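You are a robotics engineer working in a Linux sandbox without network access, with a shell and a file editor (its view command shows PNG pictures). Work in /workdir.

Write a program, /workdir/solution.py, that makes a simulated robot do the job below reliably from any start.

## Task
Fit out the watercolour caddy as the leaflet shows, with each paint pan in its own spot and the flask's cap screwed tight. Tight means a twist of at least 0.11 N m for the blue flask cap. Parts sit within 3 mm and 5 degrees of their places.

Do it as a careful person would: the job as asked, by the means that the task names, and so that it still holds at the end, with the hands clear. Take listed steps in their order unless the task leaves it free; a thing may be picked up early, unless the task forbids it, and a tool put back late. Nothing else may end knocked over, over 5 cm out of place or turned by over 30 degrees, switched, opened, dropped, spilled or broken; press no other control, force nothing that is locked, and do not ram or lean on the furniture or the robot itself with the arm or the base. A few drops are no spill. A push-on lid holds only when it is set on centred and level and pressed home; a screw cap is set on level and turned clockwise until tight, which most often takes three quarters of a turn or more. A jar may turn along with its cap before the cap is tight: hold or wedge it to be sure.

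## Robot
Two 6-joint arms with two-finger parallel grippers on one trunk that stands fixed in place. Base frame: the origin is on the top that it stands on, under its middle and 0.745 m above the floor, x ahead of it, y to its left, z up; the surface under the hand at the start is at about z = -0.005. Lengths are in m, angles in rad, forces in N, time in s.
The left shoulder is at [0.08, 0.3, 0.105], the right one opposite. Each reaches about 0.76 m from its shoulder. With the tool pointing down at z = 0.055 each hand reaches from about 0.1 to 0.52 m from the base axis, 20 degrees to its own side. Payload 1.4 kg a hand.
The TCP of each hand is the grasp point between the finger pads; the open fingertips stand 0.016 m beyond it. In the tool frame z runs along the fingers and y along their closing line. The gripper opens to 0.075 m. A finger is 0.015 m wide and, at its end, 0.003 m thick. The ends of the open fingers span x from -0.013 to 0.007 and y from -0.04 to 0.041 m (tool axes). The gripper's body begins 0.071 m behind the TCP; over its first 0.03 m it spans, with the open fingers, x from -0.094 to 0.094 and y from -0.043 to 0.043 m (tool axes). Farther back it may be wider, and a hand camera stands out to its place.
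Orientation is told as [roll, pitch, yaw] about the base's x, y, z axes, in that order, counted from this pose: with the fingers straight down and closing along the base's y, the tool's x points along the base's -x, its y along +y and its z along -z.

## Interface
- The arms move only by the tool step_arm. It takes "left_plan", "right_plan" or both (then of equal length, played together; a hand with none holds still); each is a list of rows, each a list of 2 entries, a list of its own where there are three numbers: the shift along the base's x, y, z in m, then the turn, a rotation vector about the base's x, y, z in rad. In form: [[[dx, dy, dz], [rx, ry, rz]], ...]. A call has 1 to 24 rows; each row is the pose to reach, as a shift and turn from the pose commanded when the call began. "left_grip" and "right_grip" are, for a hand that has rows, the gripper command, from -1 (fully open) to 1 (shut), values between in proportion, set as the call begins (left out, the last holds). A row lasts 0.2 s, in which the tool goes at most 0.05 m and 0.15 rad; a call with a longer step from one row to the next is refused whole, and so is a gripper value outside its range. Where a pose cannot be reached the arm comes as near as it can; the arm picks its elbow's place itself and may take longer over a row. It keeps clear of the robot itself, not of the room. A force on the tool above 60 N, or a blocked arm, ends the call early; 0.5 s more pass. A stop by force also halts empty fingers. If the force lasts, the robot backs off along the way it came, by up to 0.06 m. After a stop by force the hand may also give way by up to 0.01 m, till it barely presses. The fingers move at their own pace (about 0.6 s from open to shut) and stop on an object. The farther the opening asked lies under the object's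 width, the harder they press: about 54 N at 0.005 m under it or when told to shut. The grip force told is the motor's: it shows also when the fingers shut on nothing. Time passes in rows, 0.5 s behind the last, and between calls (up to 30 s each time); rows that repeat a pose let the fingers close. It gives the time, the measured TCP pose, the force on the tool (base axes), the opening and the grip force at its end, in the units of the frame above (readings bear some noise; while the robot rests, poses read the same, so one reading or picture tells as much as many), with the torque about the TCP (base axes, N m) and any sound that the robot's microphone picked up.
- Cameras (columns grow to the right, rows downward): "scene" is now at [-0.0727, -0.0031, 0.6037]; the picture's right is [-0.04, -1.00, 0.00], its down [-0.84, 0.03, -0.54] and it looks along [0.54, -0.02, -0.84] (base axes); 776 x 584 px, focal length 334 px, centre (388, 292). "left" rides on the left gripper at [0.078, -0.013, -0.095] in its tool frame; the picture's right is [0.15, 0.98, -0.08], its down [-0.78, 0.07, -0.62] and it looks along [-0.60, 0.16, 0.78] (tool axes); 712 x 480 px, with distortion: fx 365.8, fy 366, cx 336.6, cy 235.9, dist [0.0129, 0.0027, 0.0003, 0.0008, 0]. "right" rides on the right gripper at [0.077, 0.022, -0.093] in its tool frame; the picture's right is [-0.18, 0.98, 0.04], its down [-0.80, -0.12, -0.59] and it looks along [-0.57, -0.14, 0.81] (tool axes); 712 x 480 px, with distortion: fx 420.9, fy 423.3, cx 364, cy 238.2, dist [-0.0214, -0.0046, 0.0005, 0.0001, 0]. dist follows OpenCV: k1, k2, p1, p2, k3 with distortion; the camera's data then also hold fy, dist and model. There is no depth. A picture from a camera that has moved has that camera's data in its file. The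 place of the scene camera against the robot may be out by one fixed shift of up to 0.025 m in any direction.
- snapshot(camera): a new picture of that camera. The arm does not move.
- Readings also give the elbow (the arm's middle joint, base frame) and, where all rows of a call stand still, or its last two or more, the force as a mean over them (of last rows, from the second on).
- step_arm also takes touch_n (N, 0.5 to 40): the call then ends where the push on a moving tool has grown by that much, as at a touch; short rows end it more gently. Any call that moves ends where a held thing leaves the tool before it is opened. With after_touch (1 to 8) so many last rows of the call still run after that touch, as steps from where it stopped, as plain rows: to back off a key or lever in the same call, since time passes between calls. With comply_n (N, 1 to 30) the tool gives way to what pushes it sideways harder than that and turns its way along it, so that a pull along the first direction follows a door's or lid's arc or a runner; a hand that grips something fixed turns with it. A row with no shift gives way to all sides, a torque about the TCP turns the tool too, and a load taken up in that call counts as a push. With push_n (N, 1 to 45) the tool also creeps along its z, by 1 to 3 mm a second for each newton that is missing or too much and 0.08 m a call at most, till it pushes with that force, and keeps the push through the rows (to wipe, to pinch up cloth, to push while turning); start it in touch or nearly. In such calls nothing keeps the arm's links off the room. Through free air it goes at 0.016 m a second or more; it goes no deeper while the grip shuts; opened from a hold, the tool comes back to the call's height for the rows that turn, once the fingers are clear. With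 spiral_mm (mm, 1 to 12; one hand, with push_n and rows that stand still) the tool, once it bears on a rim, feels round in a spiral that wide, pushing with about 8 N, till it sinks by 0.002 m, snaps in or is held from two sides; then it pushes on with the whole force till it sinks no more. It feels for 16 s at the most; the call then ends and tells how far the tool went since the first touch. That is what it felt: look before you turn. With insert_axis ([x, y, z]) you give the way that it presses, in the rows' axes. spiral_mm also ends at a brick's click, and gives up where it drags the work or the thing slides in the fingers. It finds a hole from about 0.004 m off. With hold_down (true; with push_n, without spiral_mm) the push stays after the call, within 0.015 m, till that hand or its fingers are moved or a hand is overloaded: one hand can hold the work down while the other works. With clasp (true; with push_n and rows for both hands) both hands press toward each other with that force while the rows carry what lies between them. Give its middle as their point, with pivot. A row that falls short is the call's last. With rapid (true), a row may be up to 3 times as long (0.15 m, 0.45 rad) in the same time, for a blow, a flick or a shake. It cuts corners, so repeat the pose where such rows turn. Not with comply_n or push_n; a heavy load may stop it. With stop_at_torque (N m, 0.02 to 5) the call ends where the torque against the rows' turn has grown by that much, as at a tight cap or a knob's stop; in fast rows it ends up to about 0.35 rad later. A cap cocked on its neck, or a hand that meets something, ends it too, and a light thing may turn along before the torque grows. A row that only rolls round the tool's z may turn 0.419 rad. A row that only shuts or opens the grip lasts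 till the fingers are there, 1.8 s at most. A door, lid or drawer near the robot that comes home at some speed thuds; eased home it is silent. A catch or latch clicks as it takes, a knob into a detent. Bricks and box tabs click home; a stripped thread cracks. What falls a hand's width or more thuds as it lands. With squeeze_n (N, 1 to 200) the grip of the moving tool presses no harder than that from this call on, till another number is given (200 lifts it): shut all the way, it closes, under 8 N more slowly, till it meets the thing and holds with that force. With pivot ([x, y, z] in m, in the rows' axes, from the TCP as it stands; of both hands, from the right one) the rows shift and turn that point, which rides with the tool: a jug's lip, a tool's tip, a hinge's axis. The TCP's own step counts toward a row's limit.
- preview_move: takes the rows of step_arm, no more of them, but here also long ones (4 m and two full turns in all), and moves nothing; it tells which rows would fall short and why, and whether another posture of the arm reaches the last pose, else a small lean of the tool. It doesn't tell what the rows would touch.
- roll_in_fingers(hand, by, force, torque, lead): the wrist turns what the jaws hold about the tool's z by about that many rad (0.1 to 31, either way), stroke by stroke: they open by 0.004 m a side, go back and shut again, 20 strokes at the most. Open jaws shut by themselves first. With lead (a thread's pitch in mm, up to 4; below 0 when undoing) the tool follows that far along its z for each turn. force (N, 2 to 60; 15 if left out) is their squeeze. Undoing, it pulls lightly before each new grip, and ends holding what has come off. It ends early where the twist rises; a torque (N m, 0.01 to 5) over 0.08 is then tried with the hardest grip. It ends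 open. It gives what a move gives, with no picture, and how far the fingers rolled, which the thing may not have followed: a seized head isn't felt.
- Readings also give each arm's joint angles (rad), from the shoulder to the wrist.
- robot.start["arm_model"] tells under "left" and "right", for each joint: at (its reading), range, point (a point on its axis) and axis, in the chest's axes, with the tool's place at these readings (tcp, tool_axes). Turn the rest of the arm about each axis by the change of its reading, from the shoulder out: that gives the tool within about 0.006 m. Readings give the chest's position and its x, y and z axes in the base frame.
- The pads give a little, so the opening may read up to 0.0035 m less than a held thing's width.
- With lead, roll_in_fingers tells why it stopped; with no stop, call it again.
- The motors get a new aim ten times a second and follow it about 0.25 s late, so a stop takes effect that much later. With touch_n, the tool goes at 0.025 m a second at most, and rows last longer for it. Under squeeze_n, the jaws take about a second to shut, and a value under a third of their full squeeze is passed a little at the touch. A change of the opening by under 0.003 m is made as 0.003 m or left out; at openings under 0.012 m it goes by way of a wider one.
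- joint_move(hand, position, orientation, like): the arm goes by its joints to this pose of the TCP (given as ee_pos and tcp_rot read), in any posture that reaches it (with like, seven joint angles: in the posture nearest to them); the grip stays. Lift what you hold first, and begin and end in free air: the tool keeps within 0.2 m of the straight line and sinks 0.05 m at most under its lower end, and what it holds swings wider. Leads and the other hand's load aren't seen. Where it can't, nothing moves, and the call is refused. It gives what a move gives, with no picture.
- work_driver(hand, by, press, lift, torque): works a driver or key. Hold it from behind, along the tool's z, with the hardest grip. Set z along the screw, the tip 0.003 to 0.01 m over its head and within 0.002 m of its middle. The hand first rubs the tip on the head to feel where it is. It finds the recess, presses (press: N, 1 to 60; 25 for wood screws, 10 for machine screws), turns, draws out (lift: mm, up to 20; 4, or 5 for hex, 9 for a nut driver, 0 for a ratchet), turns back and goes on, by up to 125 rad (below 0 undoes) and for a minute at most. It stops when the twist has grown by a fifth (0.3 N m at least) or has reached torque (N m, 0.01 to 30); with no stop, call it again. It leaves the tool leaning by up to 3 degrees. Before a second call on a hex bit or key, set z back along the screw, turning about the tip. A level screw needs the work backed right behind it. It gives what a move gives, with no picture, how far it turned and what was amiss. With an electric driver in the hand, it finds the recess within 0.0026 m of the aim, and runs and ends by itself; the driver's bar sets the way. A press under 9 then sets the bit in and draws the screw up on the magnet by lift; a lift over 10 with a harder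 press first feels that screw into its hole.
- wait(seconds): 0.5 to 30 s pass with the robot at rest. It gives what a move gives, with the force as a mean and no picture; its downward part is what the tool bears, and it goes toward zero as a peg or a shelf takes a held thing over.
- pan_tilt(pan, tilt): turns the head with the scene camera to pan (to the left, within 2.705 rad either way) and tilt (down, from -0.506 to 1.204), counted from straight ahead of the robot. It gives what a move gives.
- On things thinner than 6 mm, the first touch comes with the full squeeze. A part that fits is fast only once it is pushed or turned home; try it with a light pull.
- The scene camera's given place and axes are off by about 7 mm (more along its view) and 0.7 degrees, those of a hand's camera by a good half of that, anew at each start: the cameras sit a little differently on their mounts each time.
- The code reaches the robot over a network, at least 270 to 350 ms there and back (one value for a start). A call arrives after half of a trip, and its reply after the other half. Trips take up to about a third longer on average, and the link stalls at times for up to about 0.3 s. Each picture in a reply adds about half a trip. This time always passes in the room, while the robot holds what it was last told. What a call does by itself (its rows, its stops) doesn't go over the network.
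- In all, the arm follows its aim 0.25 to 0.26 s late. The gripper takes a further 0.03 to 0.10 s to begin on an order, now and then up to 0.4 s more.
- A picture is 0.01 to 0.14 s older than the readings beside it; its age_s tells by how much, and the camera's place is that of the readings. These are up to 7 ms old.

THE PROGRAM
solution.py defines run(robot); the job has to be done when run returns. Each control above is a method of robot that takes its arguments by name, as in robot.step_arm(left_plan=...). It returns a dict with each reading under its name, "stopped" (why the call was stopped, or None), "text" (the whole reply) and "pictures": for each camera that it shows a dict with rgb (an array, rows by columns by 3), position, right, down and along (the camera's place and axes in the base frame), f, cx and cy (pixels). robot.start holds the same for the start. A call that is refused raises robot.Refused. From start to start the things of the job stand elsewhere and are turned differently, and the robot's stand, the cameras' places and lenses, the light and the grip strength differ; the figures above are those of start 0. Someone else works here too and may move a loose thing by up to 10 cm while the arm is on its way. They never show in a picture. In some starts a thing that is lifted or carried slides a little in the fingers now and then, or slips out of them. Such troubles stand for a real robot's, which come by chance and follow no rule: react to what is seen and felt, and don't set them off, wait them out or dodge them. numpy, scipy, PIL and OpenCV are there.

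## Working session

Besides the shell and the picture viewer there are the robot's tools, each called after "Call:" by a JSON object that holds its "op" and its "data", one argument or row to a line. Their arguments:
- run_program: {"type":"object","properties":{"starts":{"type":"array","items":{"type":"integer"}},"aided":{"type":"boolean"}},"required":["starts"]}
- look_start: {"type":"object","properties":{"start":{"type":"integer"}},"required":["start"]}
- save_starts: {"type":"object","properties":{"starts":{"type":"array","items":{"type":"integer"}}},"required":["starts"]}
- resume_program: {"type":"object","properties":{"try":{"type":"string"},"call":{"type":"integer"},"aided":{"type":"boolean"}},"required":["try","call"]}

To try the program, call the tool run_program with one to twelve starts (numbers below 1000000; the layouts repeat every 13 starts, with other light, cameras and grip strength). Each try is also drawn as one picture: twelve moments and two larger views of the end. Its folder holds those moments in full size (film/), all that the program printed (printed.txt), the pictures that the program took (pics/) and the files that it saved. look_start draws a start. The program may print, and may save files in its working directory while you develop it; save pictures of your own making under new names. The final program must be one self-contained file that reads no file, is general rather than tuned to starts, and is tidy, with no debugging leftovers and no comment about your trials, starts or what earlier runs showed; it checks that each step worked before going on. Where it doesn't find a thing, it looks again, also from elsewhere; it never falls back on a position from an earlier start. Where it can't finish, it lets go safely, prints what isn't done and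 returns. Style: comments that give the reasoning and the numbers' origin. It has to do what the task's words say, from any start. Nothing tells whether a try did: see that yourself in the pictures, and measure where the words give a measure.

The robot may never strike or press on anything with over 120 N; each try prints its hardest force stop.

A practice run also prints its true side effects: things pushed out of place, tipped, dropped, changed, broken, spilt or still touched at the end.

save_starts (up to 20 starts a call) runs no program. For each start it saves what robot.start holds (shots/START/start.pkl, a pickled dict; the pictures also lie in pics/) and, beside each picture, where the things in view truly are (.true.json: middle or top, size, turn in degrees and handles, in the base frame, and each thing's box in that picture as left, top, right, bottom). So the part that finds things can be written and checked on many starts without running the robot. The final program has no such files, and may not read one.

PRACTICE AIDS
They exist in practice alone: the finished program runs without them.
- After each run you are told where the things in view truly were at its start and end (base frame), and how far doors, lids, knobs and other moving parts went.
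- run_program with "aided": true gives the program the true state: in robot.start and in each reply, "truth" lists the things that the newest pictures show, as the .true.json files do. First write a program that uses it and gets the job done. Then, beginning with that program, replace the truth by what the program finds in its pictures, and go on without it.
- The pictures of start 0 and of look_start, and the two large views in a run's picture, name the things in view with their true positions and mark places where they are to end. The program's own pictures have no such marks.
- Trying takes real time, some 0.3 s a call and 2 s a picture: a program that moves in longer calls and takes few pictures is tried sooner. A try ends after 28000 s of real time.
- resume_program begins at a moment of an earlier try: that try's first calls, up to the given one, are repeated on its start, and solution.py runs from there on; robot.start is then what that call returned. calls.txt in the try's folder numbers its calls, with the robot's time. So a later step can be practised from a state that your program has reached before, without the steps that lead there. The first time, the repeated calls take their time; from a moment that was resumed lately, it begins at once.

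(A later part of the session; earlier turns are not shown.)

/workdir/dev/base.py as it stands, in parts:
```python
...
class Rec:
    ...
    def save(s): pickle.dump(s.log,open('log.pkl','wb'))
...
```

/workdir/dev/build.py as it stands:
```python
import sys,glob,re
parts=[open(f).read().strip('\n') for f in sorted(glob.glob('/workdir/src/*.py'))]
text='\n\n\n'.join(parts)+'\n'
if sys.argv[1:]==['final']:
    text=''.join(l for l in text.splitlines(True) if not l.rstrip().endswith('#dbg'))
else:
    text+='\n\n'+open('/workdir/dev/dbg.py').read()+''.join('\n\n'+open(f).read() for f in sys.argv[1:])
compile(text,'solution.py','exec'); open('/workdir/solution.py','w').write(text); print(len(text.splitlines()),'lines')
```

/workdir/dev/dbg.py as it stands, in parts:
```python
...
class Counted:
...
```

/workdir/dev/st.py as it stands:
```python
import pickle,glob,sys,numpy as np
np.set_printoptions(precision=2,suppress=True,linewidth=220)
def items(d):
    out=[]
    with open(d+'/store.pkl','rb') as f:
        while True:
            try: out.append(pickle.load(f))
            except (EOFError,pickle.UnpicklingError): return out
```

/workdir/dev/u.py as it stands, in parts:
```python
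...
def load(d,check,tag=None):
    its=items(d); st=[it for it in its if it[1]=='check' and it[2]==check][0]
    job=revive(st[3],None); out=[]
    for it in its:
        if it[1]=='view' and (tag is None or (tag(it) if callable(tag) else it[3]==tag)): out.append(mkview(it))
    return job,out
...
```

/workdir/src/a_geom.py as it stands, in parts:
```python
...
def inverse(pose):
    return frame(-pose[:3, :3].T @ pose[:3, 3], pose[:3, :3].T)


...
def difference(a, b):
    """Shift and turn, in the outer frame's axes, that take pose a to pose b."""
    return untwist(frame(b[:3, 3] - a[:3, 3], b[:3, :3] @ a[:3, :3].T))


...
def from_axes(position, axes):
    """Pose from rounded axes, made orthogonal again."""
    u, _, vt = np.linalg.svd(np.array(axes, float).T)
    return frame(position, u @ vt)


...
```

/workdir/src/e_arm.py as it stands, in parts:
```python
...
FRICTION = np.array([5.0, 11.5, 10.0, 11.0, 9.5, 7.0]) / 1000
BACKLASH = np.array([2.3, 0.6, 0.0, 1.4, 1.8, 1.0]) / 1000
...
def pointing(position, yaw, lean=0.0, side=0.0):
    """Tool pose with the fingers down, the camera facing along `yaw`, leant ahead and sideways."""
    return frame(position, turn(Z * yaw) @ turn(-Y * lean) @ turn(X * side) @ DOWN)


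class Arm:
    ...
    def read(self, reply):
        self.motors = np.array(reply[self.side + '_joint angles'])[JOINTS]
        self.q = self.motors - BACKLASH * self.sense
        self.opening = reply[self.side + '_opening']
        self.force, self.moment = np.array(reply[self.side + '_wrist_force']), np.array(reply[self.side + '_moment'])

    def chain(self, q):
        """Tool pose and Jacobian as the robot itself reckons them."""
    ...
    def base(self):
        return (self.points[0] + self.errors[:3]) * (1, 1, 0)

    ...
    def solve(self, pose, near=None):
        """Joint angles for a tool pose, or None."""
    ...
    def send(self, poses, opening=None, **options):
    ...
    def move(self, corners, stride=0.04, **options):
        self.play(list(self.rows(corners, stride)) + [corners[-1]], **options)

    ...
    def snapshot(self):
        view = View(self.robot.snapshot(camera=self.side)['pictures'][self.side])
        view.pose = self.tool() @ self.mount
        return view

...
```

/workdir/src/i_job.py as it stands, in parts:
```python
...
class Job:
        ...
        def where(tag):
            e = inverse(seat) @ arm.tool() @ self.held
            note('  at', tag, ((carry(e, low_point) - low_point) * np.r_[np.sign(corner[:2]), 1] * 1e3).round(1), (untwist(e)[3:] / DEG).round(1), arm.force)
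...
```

```bash
cd /workdir && cat > dev/t26.py <<'E'
from u import *
import u; u.note=lambda *a: None
for d,ck in (('runs/010_start52','flask'),):
    job,_=load(d,ck,'none'); a=job.arms[0]; M0=None; o=[]
    for it in items(d):
        if it[1]=='play' and it[2]=='left':
            c,_,side,start,rows,q,sense,free,F,M,fr,aim,_=it; motors=q+BACKLASH*sense
        if it[1]=='view' and it[2]=='left':
            p=it[8]; cam=from_axes(p['position'],[p['right'],p['down'],p['along']])
            if M0 is None: M0=inverse(a.chain(motors)[0])@cam
            T,J=a.chain(motors); dd=difference(T,cam@inverse(M0))
            print(it[0],it[0]-c,it[3],(dd[:3]*1e3).round(1),(np.linalg.solve(J,dd)*1e3).round(0),sense.round(1))
E
python3 dev/t26.py | tail -28 | cut -c1-150
```

```text
56 1 survey [ 0.1 -0.8 -0. ] [ 1. -3.  4. -3. -3. -1.] [ 1.  1. -1.  1.  1.  1.]
58 1 survey [ 0.2 -0.4  0.4] [-0. -2. -0. -1. -2. -0.] [ 1.  -1.   1.  -1.  -0.6  1. ]
60 1 survey [ 0.6 -0.3  0.2] [ 0. -1. -0. -3.  0.  1.] [ 1.   1.  -1.   1.   0.6  1. ]
62 1 survey [ 0.1 -0.2  0.1] [ 1. -1.  0. -1.  1.  0.] [ 1.  1. -1.  1.  1.  1.]
64 1 survey [ 0.3 -0.6  0. ] [ 1. -1.  1. -3. -1. -0.] [-1.  1. -1. -1.  1. -1.]
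66 1 survey [-0.1 -0.6  0.3] [ 1. -2.  2. -2. -1. -0.] [-1. -1.  1. -1. -1. -1.]
68 1 survey [ 0.2 -0.9  0.7] [ 1. -3.  1. -2. -2.  1.] [-1.  1. -1.  1. -1. -1.]
70 1 survey [ 0.5 -1.1  0.2] [ 2. -4.  5. -5. -3.  1.] [-1.  1. -1.  1. -1. -1.]
103 1 take rack [1.2 0.5 0.3] [-0. -0. -1. -2.  4.  1.] [ 1.   1.   1.  -1.   1.  -0.6]
108 1 insert far rack [1.3 0.6 0.4] [-1. -0. -2. -2.  4. -1.] [-1.  1.  1. -1.  1. -1.]
112 1 insert far rack [ 0.7  0.  -0.4] [ 1.  0.  0. -4.  4.  0.] [ 0.8 -1.  -1.   0.4 -1.   1. ]
120 2 check far rack [ 0.9 -0.   1.5] [ 1. -1. -6.  3.  4. -0.] [ 1. -1. -1.  1.  1.  1.]
138 1 take rack [ 0.3 -0.8  0.5] [ 1. -1. -1. -2.  1.  0.] [ 1.  1.  1. -1.  1. -1.]
145 1 insert near rack [-0.5  0.  -0.2] [ 1. -0.  2.  0.  0.  1.] [-1.  1.  1. -1.  1. -1.]
148 1 insert near rack [-0.2 -0.1  0.1] [ 0. -1.  1.  0. -1. -1.] [-1.  -0.9 -1.  -0.6  1.   0.1]
156 2 check near rack [-0.5 -0.7 -0.3] [ 3.  0.  1. -1. -0. -0.] [ 1. -1. -1.  1.  1.  1.]
158 1 take yellow pan [-1.3  0.  -0.7] [ 2. -1.  5. -2. -2. -1.] [ 0.9  1.   1.  -1.  -1.  -1. ]
165 1 insert yellow pan [ 0.2 -0.7  0.3] [ 1. -2.  1. -3. -2.  0.] [-1.  1.  1. -1.  1.  1.]
168 1 insert yellow pan [ 0.3 -0.5  0.7] [ 1. -3.  1. -3. -1.  0.] [ 0.   1.  -1.   1.  -1.   0.5]
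176 2 check yellow pan [ 0.3 -0.8  0.7] [ 1. -4.  2. -3. -1.  2.] [ 1. -1. -1.  1.  1.  1.]
178 1 take orange pan [0.9 0.  0.4] [ 1. -2.  1. -5. -0.  1.] [-1.  1.  1. -1. -1.  1.]
185 1 insert orange pan [ 0.6  0.2 -0.3] [ 1. -1.  1. -4.  3.  0.] [ 1.   1.   1.  -1.  -0.2  1. ]
187 1 insert orange pan [1.1 0.  0.1] [ 1. -1. -1. -3.  4.  1.] [-1.   1.  -0.7  1.  -1.  -1. ]
195 2 check orange pan [1.7 0.6 0.5] [-0.  0. -3. -3.  4. -0.] [ 1. -1. -1.  1.  1.  1.]
198 1 take red pan [-0.2 -0.5  0.1] [ 1. -2.  2. -1. -2.  0.] [-1.  1.  1. -1. -1. -1.]
206 1 insert red pan [1.2 0.5 0.3] [-1. -0. -2. -3.  4. -1.] [ 1.   1.   1.  -1.  -0.4  1. ]
210 1 insert red pan [ 0.9  0.2 -0.2] [ 0.  0. -0. -3.  3.  0.] [ 1.   0.8  0.3 -0.1 -1.   0.7]
218 2 check red pan [ 1.3 -0.4  0.1] [ 2.  1. -3. -3.  4.  1.] [ 1. -1. -1.  1. -0.  1.]
```

```bash
cd /workdir && cat > dev/x4.py <<'E'
def run(robot):
    job = Job(Counted(robot)); rng = np.random.default_rng(int(robot.start['left_ee_pos'][0] * 1e4)); out = []
    print(list(robot.snapshot(camera='left')))
    arm = job.arms[int(rng.integers(2))]
    for r in (0.24, 0.40):
        home = arm.solve(pointing(arm.base() + (r, 0, 0.125), 0, 0.15)); arm.move([home]); arm.move([home + .05]); arm.move([home])
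        for n in range(90):
            q0 = arm.motors; d = rng.choice([0, 2, 4, 8, 16, 40], 6) * 1e-3 * np.where(rng.normal(0, .012, 6) > q0 - home, 1, -1)
            k, dwell, neutral = rng.choice([.7, 1, 1.2]), int(rng.choice([1, 3])), bool(rng.random() < .75)
            lead = np.sign(d) * FRICTION * k
            Q = [q0 + d * f + lead for f in [.6, .9, 1] + [1] * dwell] + [q0 + d] * neutral
            try: arm.send([arm.chain(q)[0] for q in Q])
            except (Trouble, robot.Refused) as e: print(e); continue
            q1 = arm.motors; arm.read(robot.wait(seconds=1.0))
            out.append(np.r_[r, k, dwell, neutral, d, q1 - q0 - d, arm.motors - q1])
    np.save('small.npy', out)
E
python3 dev/build.py dev/x4.py
```

```text
1403 lines
```

Call:
{"op": "run_program", "data": {
  "starts": [52,53,54,55],
  "aided": true
}}

```text
start 52: the program ran to its end; ended at 681 s after 367 calls; force stops 0; side effects: none; picture: runs/012_start52/film.png
truly, at the start (base frame, m): walnut watercolour caddy middle [0.305, 0.12, 0.024], turned -97.0 degrees; black pan rack middle [0.453, 0.102, 0.015], turned 83.0 degrees; black pan rack middle [0.409, -0.26, 0.015], turned 83.0 degrees; yellow paint pan middle [0.245, -0.165, 0.015], turned -11.0 degrees; orange paint pan middle [0.41, 0.376, 0.015], turned 71.0 degrees; red paint pan middle [0.336, 0.383, 0.015], turned 143.0 degrees; pink paint pan middle [0.347, -0.268, 0.015], turned -104.0 degrees; purple paint pan middle [0.299, -0.222, 0.015], turned 65.0 degrees; blue paint pan middle [0.289, 0.304, 0.015], turned -61.0 degrees; teal paint pan middle [0.355, 0.334, 0.015], turned 69.0 degrees; green paint pan middle [0.301, -0.181, 0.015], turned -101.0 degrees; beige paint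 pan middle [0.284, 0.4, 0.015], turned -34.0 degrees; brown paint pan middle [0.407, 0.331, 0.015], turned -109.0 degrees; grey paint pan middle [0.245, -0.22, 0.015], turned -29.0 degrees; black paint pan middle [0.365, -0.184, 0.015], turned 65.0 degrees; square water flask middle [0.337, -0.334, 0.04], turned -154.0 degrees
truly, at the end (base frame, m): walnut watercolour caddy middle [0.305, 0.12, 0.024], turned -97.0 degrees; black pan rack middle [0.453, 0.102, 0.015], turned 83.0 degrees; black pan rack middle [0.409, -0.26, 0.015], turned 83.0 degrees; yellow paint pan middle [0.245, -0.165, 0.015], turned -11.0 degrees; orange paint pan middle [0.41, 0.376, 0.015], turned 71.0 degrees; red paint pan middle [0.336, 0.383, 0.015], turned 143.0 degrees; pink paint pan middle [0.347, -0.268, 0.015], turned -104.0 degrees; purple paint pan middle [0.299, -0.222, 0.015], turned 65.0 degrees; blue paint pan middle [0.289, 0.304, 0.015], turned -61.0 degrees; teal paint pan middle [0.355, 0.334, 0.015], turned 69.0 degrees; green paint pan middle [0.301, -0.181, 0.015], turned -101.0 degrees; beige paint pan middle [0.284, 0.4, 0.015], turned -34.0 degrees; brown paint pan middle [0.407, 0.331, 0.015], turned -109.0 degrees; grey paint pan middle [0.245, -0.22, 0.015], turned -29.0 degrees; black paint pan middle [0.365, -0.184, 0.015], turned 65.0 degrees; square water flask middle [0.337, -0.334, 0.04], turned -154.0 degrees
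['stopped', 'text', 'taken', 'truth', 'pictures']

start 53: the program ran to its end; ended at 697 s after 367 calls; force stops 0; side effects: none; picture: runs/012_start53/film.png
truly, at the start (base frame, m): walnut watercolour caddy middle [0.313, 0.084, 0.018], turned -107.0 degrees; black pan rack middle [0.454, 0.068, 0.01], turned 79.0 degrees; black pan rack middle [0.373, -0.273, 0.01], turned 81.0 degrees; yellow paint pan middle [0.309, -0.237, 0.01], turned 47.0 degrees; orange paint pan middle [0.432, 0.253, 0.01], turned 138.0 degrees; red paint pan middle [0.458, 0.331, 0.01], turned 141.0 degrees; pink paint pan middle [0.338, -0.196, 0.01], turned 82.0 degrees; purple paint pan middle [0.319, 0.356, 0.01], turned 56.0 degrees; blue paint pan middle [0.36, 0.262, 0.01], turned -84.0 degrees; teal paint pan middle [0.291, 0.309, 0.01], turned -168.0 degrees; green paint pan middle [0.223, -0.218, 0.01], turned 78.0 degrees; beige paint pan middle [0.261, -0.25, 0.01], turned -158.0 degrees; brown paint pan middle [0.229, -0.16, 0.01], turned 87.0 degrees; grey paint pan middle [0.357, 0.339, 0.01], turned 147.0 degrees; black paint pan middle [0.286, -0.172, 0.01], turned -152.0 degrees; square water flask middle [0.289, -0.306, 0.033], turned 79.0 degrees
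truly, at the end (base frame, m): walnut watercolour caddy middle [0.313, 0.084, 0.018], turned -107.0 degrees; black pan rack middle [0.454, 0.068, 0.01], turned 79.0 degrees; black pan rack middle [0.373, -0.273, 0.01], turned 81.0 degrees; yellow paint pan middle [0.309, -0.237, 0.01], turned 47.0 degrees; orange paint pan middle [0.432, 0.253, 0.01], turned 138.0 degrees; red paint pan middle [0.458, 0.331, 0.01], turned 141.0 degrees; pink paint pan middle [0.338, -0.196, 0.01], turned 82.0 degrees; purple paint pan middle [0.319, 0.356, 0.01], turned 56.0 degrees; blue paint pan middle [0.36, 0.262, 0.01], turned -84.0 degrees; teal paint pan middle [0.291, 0.309, 0.01], turned -168.0 degrees; green paint pan middle [0.223, -0.218, 0.01], turned 78.0 degrees; beige paint pan middle [0.261, -0.25, 0.01], turned -158.0 degrees; brown paint pan middle [0.229, -0.16, 0.01], turned 87.0 degrees; grey paint pan middle [0.357, 0.339, 0.01], turned 147.0 degrees; black paint pan middle [0.286, -0.172, 0.01], turned -152.0 degrees; square water flask middle [0.289, -0.306, 0.033], turned 79.0 degrees
['stopped', 'text', 'taken', 'truth', 'pictures']

start 54: the program ran to its end; ended at 724 s after 367 calls; force stops 0; side effects: none; picture: runs/012_start54/film.png
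truly, at the start (base frame, m): walnut watercolour caddy middle [0.327, 0.17, 0.019], turned -96.0 degrees; black pan rack middle [0.475, 0.127, 0.01], turned 84.0 degrees; black pan rack middle [0.43, -0.192, 0.01], turned 83.0 degrees; yellow paint pan middle [0.338, -0.096, 0.01], turned -115.0 degrees; orange paint pan middle [0.29, 0.416, 0.01], turned -178.0 degrees; red paint pan middle [0.448, 0.401, 0.01], turned 27.0 degrees; pink paint pan middle [0.422, 0.338, 0.01], turned 134.0 degrees; purple paint pan middle [0.365, 0.341, 0.01], turned -120.0 degrees; blue paint pan middle [0.243, -0.192, 0.01], turned 105.0 degrees; teal paint pan middle [0.359, -0.159, 0.01], turned -133.0 degrees; green paint pan middle [0.277, -0.095, 0.01], turned -72.0 degrees; beige paint pan middle [0.325, -0.182, 0.01], turned -126.0 degrees; brown paint pan middle [0.298, 0.36, 0.01], turned -34.0 degrees; grey paint pan middle [0.398, 0.398, 0.01], turned 135.0 degrees; black paint pan middle [0.388, -0.125, 0.01], turned 150.0 degrees; square water flask middle [0.368, -0.236, 0.035], turned 17.0 degrees
truly, at the end (base frame, m): walnut watercolour caddy middle [0.327, 0.17, 0.019], turned -96.0 degrees; black pan rack middle [0.475, 0.127, 0.01], turned 84.0 degrees; black pan rack middle [0.43, -0.192, 0.01], turned 83.0 degrees; yellow paint pan middle [0.338, -0.096, 0.01], turned -115.0 degrees; red paint pan middle [0.448, 0.401, 0.01], turned 27.0 degrees; pink paint pan middle [0.422, 0.338, 0.01], turned 134.0 degrees; purple paint pan middle [0.365, 0.341, 0.01], turned -120.0 degrees; blue paint pan middle [0.243, -0.192, 0.01], turned 105.0 degrees; teal paint pan middle [0.359, -0.159, 0.01], turned -133.0 degrees; green paint pan middle [0.277, -0.095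, 0.01], turned -72.0 degrees; beige paint pan middle [0.325, -0.182, 0.01], turned -126.0 degrees; brown paint pan middle [0.298, 0.36, 0.01], turned -34.0 degrees; grey paint pan middle [0.398, 0.398, 0.01], turned 135.0 degrees; black paint pan middle [0.388, -0.125, 0.01], turned 150.0 degrees; square water flask middle [0.368, -0.236, 0.035], turned 17.0 degrees; small rinsing cup middle [0.432, -0.335, 0.021], turned -98.0 degrees
['stopped', 'text', 'taken', 'truth', 'pictures']

start 55: the program ran to its end; ended at 714 s after 367 calls; force stops 0; side effects: none; picture: runs/012_start55/film.png
truly, at the start (base frame, m): walnut watercolour caddy middle [0.253, 0.187, 0.018], turned -84.0 degrees; black pan rack middle [0.398, 0.205, 0.009], turned 92.0 degrees; black pan rack middle [0.427, -0.146, 0.009], turned -90.0 degrees; yellow paint pan middle [0.376, -0.152, 0.009], turned -105.0 degrees; orange paint pan middle [0.369, -0.1, 0.009], turned -97.0 degrees; pink paint pan middle [0.327, -0.141, 0.009], turned 31.0 degrees; purple paint pan middle [0.312, 0.453, 0.009], turned -176.0 degrees; blue paint pan middle [0.265, -0.155, 0.009], turned 44.0 degrees; teal paint pan middle [0.331, 0.362, 0.009], turned -95.0 degrees; beige paint pan middle [0.316, -0.083, 0.009], turned 137.0 degrees; brown paint pan middle [0.177, 0.446, 0.009], turned 61.0 degrees; grey paint pan middle [0.271, 0.366, 0.009], turned 78.0 degrees; black paint pan middle [0.255, -0.087, 0.009], turned 81.0 degrees; square water flask middle [0.368, -0.215, 0.033], turned 70.0 degrees; small rinsing cup middle [0.462, -0.28, 0.02], turned 60.0 degrees; twin mixing dish middle [0.26, -0.305, 0.01], turned 21.0 degrees
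truly, at the end (base frame, m): walnut watercolour caddy middle [0.253, 0.187, 0.018], turned -84.0 degrees; black pan rack middle [0.398, 0.205, 0.009], turned 92.0 degrees; black pan rack middle [0.427, -0.146, 0.009], turned -90.0 degrees; yellow paint pan middle [0.376, -0.152, 0.009], turned -105.0 degrees; orange paint pan middle [0.369, -0.1, 0.009], turned -97.0 degrees; pink paint pan middle [0.327, -0.141, 0.009], turned 31.0 degrees; purple paint pan middle [0.312, 0.453, 0.009], turned -176.0 degrees; blue paint pan middle [0.265, -0.155, 0.009], turned 44.0 degrees; teal paint pan middle [0.331, 0.362, 0.009], turned -95.0 degrees; beige paint pan middle [0.316, -0.083, 0.009], turned 137.0 degrees; brown paint pan middle [0.177, 0.446, 0.009], turned 61.0 degrees; grey paint pan middle [0.271, 0.366, 0.009], turned 78.0 degrees; black paint pan middle [0.255, -0.087, 0.009], turned 81.0 degrees; square water flask middle [0.368, -0.215, 0.033], turned 70.0 degrees; small rinsing cup middle [0.462, -0.28, 0.02], turned 60.0 degrees; twin mixing dish middle [0.26, -0.305, 0.01], turned 21.0 degrees
['stopped', 'text', 'taken', 'truth', 'pictures']
```

```bash
cd /workdir && cat > dev/t27.py <<'E'
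import numpy as np
np.set_printoptions(precision=1,suppress=True,linewidth=200)
A=[np.load(f'runs/012_start{s}/small.npy') for s in (52,53,54,55)]
D=np.vstack(A); d,m,c=D[:,4:10]*1e3,D[:,10:16]*1e3,D[:,16:]*1e3; s=np.sign(d)
for neu in (0,1):
  for dw in (1,3):
    i=(D[:,3]==neu)&(D[:,2]==dw); print('neutral',neu,'dwell',dw,'creep',(c*s)[i].sum(0)/np.abs(s[i]).sum(0),'rms',np.sqrt((c[i]**2).mean(0)))
print('signed miss by size (neutral)')
for k in (.7,1,1.2):
  for dw in (1,3):
    print('k',k,'dw',dw,' | '.join(str(np.array([(m*s)[(D[:,3]==1)&(D[:,1]==k)&(D[:,2]==dw)&(np.abs(d[:,j])>lo)&(np.abs(d[:,j])<hi),j].mean() for j in range(6)])) for lo,hi in((1,5),(5,17),(17,50))))
print('still',[m[d[:,j]==0,j].std().round(1) for j in range(6)])
for a in A:
  for r in (.24,.4):
    b=a[(a[:,0]==r)&(a[:,3]==1)]; o=[]
    for j in range(6):
        dj=b[:,4+j]*1e3; i=np.abs(dj)>5; sj=np.sign(dj[i]); F=[5,11.5,10,11,9.5,7][j]
        y=b[i,10+j]*1e3-sj*F*b[i,1]; M=np.c_[np.ones(i.sum()),-sj]; x=np.linalg.lstsq(M,y,rcond=None)[0]; o.append('b%5.1f f%5.1f e%4.1f'%(*x,(y-M@x).std()))
    print(r,' | '.join(o))
E
python3 dev/t27.py
```

```text
neutral 0 dwell 1 creep [ 0.   0.   0.   0.1 -0.   0. ] rms [0.2 0.3 0.2 0.8 0.4 0.4]
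neutral 0 dwell 3 creep [0. 0. 0. 0. 0. 0.] rms [0. 0. 0. 0. 0. 0.]
neutral 1 dwell 1 creep [0.2 0.1 0.1 0.1 0.4 0.1] rms [1.  0.6 0.6 0.6 0.9 0.6]
neutral 1 dwell 3 creep [ 0.2  0.1  0.  -0.   0.3  0.1] rms [0.9 0.6 0.6 0.5 0.9 0.6]
signed miss by size (neutral)
k 0.7 dw 1 [-1.1 -1.4  0.4  0.6 -0.4 -0.4] | [-2.3 -4.2 -1.9 -0.3 -3.7 -2.2] | [-3.1 -6.  -2.6 -3.7 -4.7 -3.4]
k 0.7 dw 3 [-1.2 -1.2  0.4  1.  -1.1 -0.5] | [-2.4 -2.4 -1.4 -1.6 -4.  -1.7] | [-2.6 -6.  -2.6 -2.7 -4.9 -2.5]
k 1 dw 1 [-0.7  1.3  2.   2.6  0.6  0.7] | [-1.8 -1.   1.6  0.7 -1.4 -0.5] | [-1.8 -2.3  2.  -0.6 -2.7 -3.2]
k 1 dw 3 [-0.8  1.5  2.8  2.7  1.1  1.3] | [-1.2 -1.1  1.5  1.6 -0.5 -0.7] | [-1.4 -3.9  3.2  0.7 -2.2 -0.5]
k 1.2 dw 1 [-0.7  2.7  3.3  3.3  1.5  1.5] | [-0.9 -0.9  2.3  2.6  1.1  0.5] | [-0.8 -1.   0.2  1.6 -1.2 -1.3]
k 1.2 dw 3 [-0.7  2.9  2.9  3.9  2.3  2.5] | [-1.7  0.7  3.8  3.  -0.1  0.3] | [-0.6  0.3 -2.7  0.7  0.1  0.4]
still [np.float64(1.7), np.float64(1.2), np.float64(2.1), np.float64(1.5), np.float64(1.3), np.float64(1.2)]
0.24 b  0.2 f  6.3 e 2.0 | b -0.9 f  8.9 e 2.6 | b  1.6 f 10.7 e 2.0 | b  0.8 f 10.2 e 2.4 | b -0.2 f 11.2 e 2.1 | b  1.7 f  7.7 e 2.3
0.4 b -0.3 f  7.2 e 1.5 | b  3.2 f 15.4 e 3.0 | b -3.5 f  9.3 e 4.3 | b -0.1 f  9.7 e 3.9 | b -1.2 f 11.3 e 1.9 | b -1.0 f  6.9 e 2.1
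0.24 b  0.4 f  6.1 e 2.1 | b  0.4 f 10.2 e 2.7 | b  2.4 f  9.0 e 3.7 | b -1.2 f 10.6 e 2.8 | b  0.8 f 10.8 e 2.1 | b  0.7 f  7.4 e 2.0
0.4 b -0.1 f  6.7 e 1.8 | b  0.1 f 17.0 e 4.9 | b  2.7 f  7.3 e 5.8 | b -2.0 f  9.3 e 4.7 | b  1.1 f 10.9 e 3.2 | b  1.1 f  7.7 e 3.0
0.24 b  1.7 f  6.1 e 2.1 | b -0.6 f 10.7 e 3.0 | b  0.2 f  8.5 e 2.9 | b -0.5 f  9.9 e 2.4 | b  0.2 f  9.7 e 1.8 | b  1.7 f  8.1 e 2.5
0.4 b  0.8 f  6.6 e 1.7 | b  3.0 f 15.9 e 3.8 | b -1.9 f  5.1 e 5.0 | b  0.4 f 10.2 e 3.3 | b  0.7 f 10.1 e 1.8 | b  0.1 f  8.1 e 2.0
0.24 b -0.2 f  6.9 e 2.5 | b -0.7 f 11.7 e 2.7 | b  4.1 f  9.7 e 2.9 | b -1.6 f 11.0 e 2.0 | b -0.9 f 11.7 e 1.9 | b  1.1 f  8.1 e 2.1
0.4 b  0.1 f  6.4 e 1.7 | b  2.0 f 16.0 e 3.4 | b  2.7 f  8.5 e 5.5 | b -2.5 f 10.0 e 3.5 | b  0.6 f 11.9 e 2.5 | b  1.1 f  7.7 e 2.0
```

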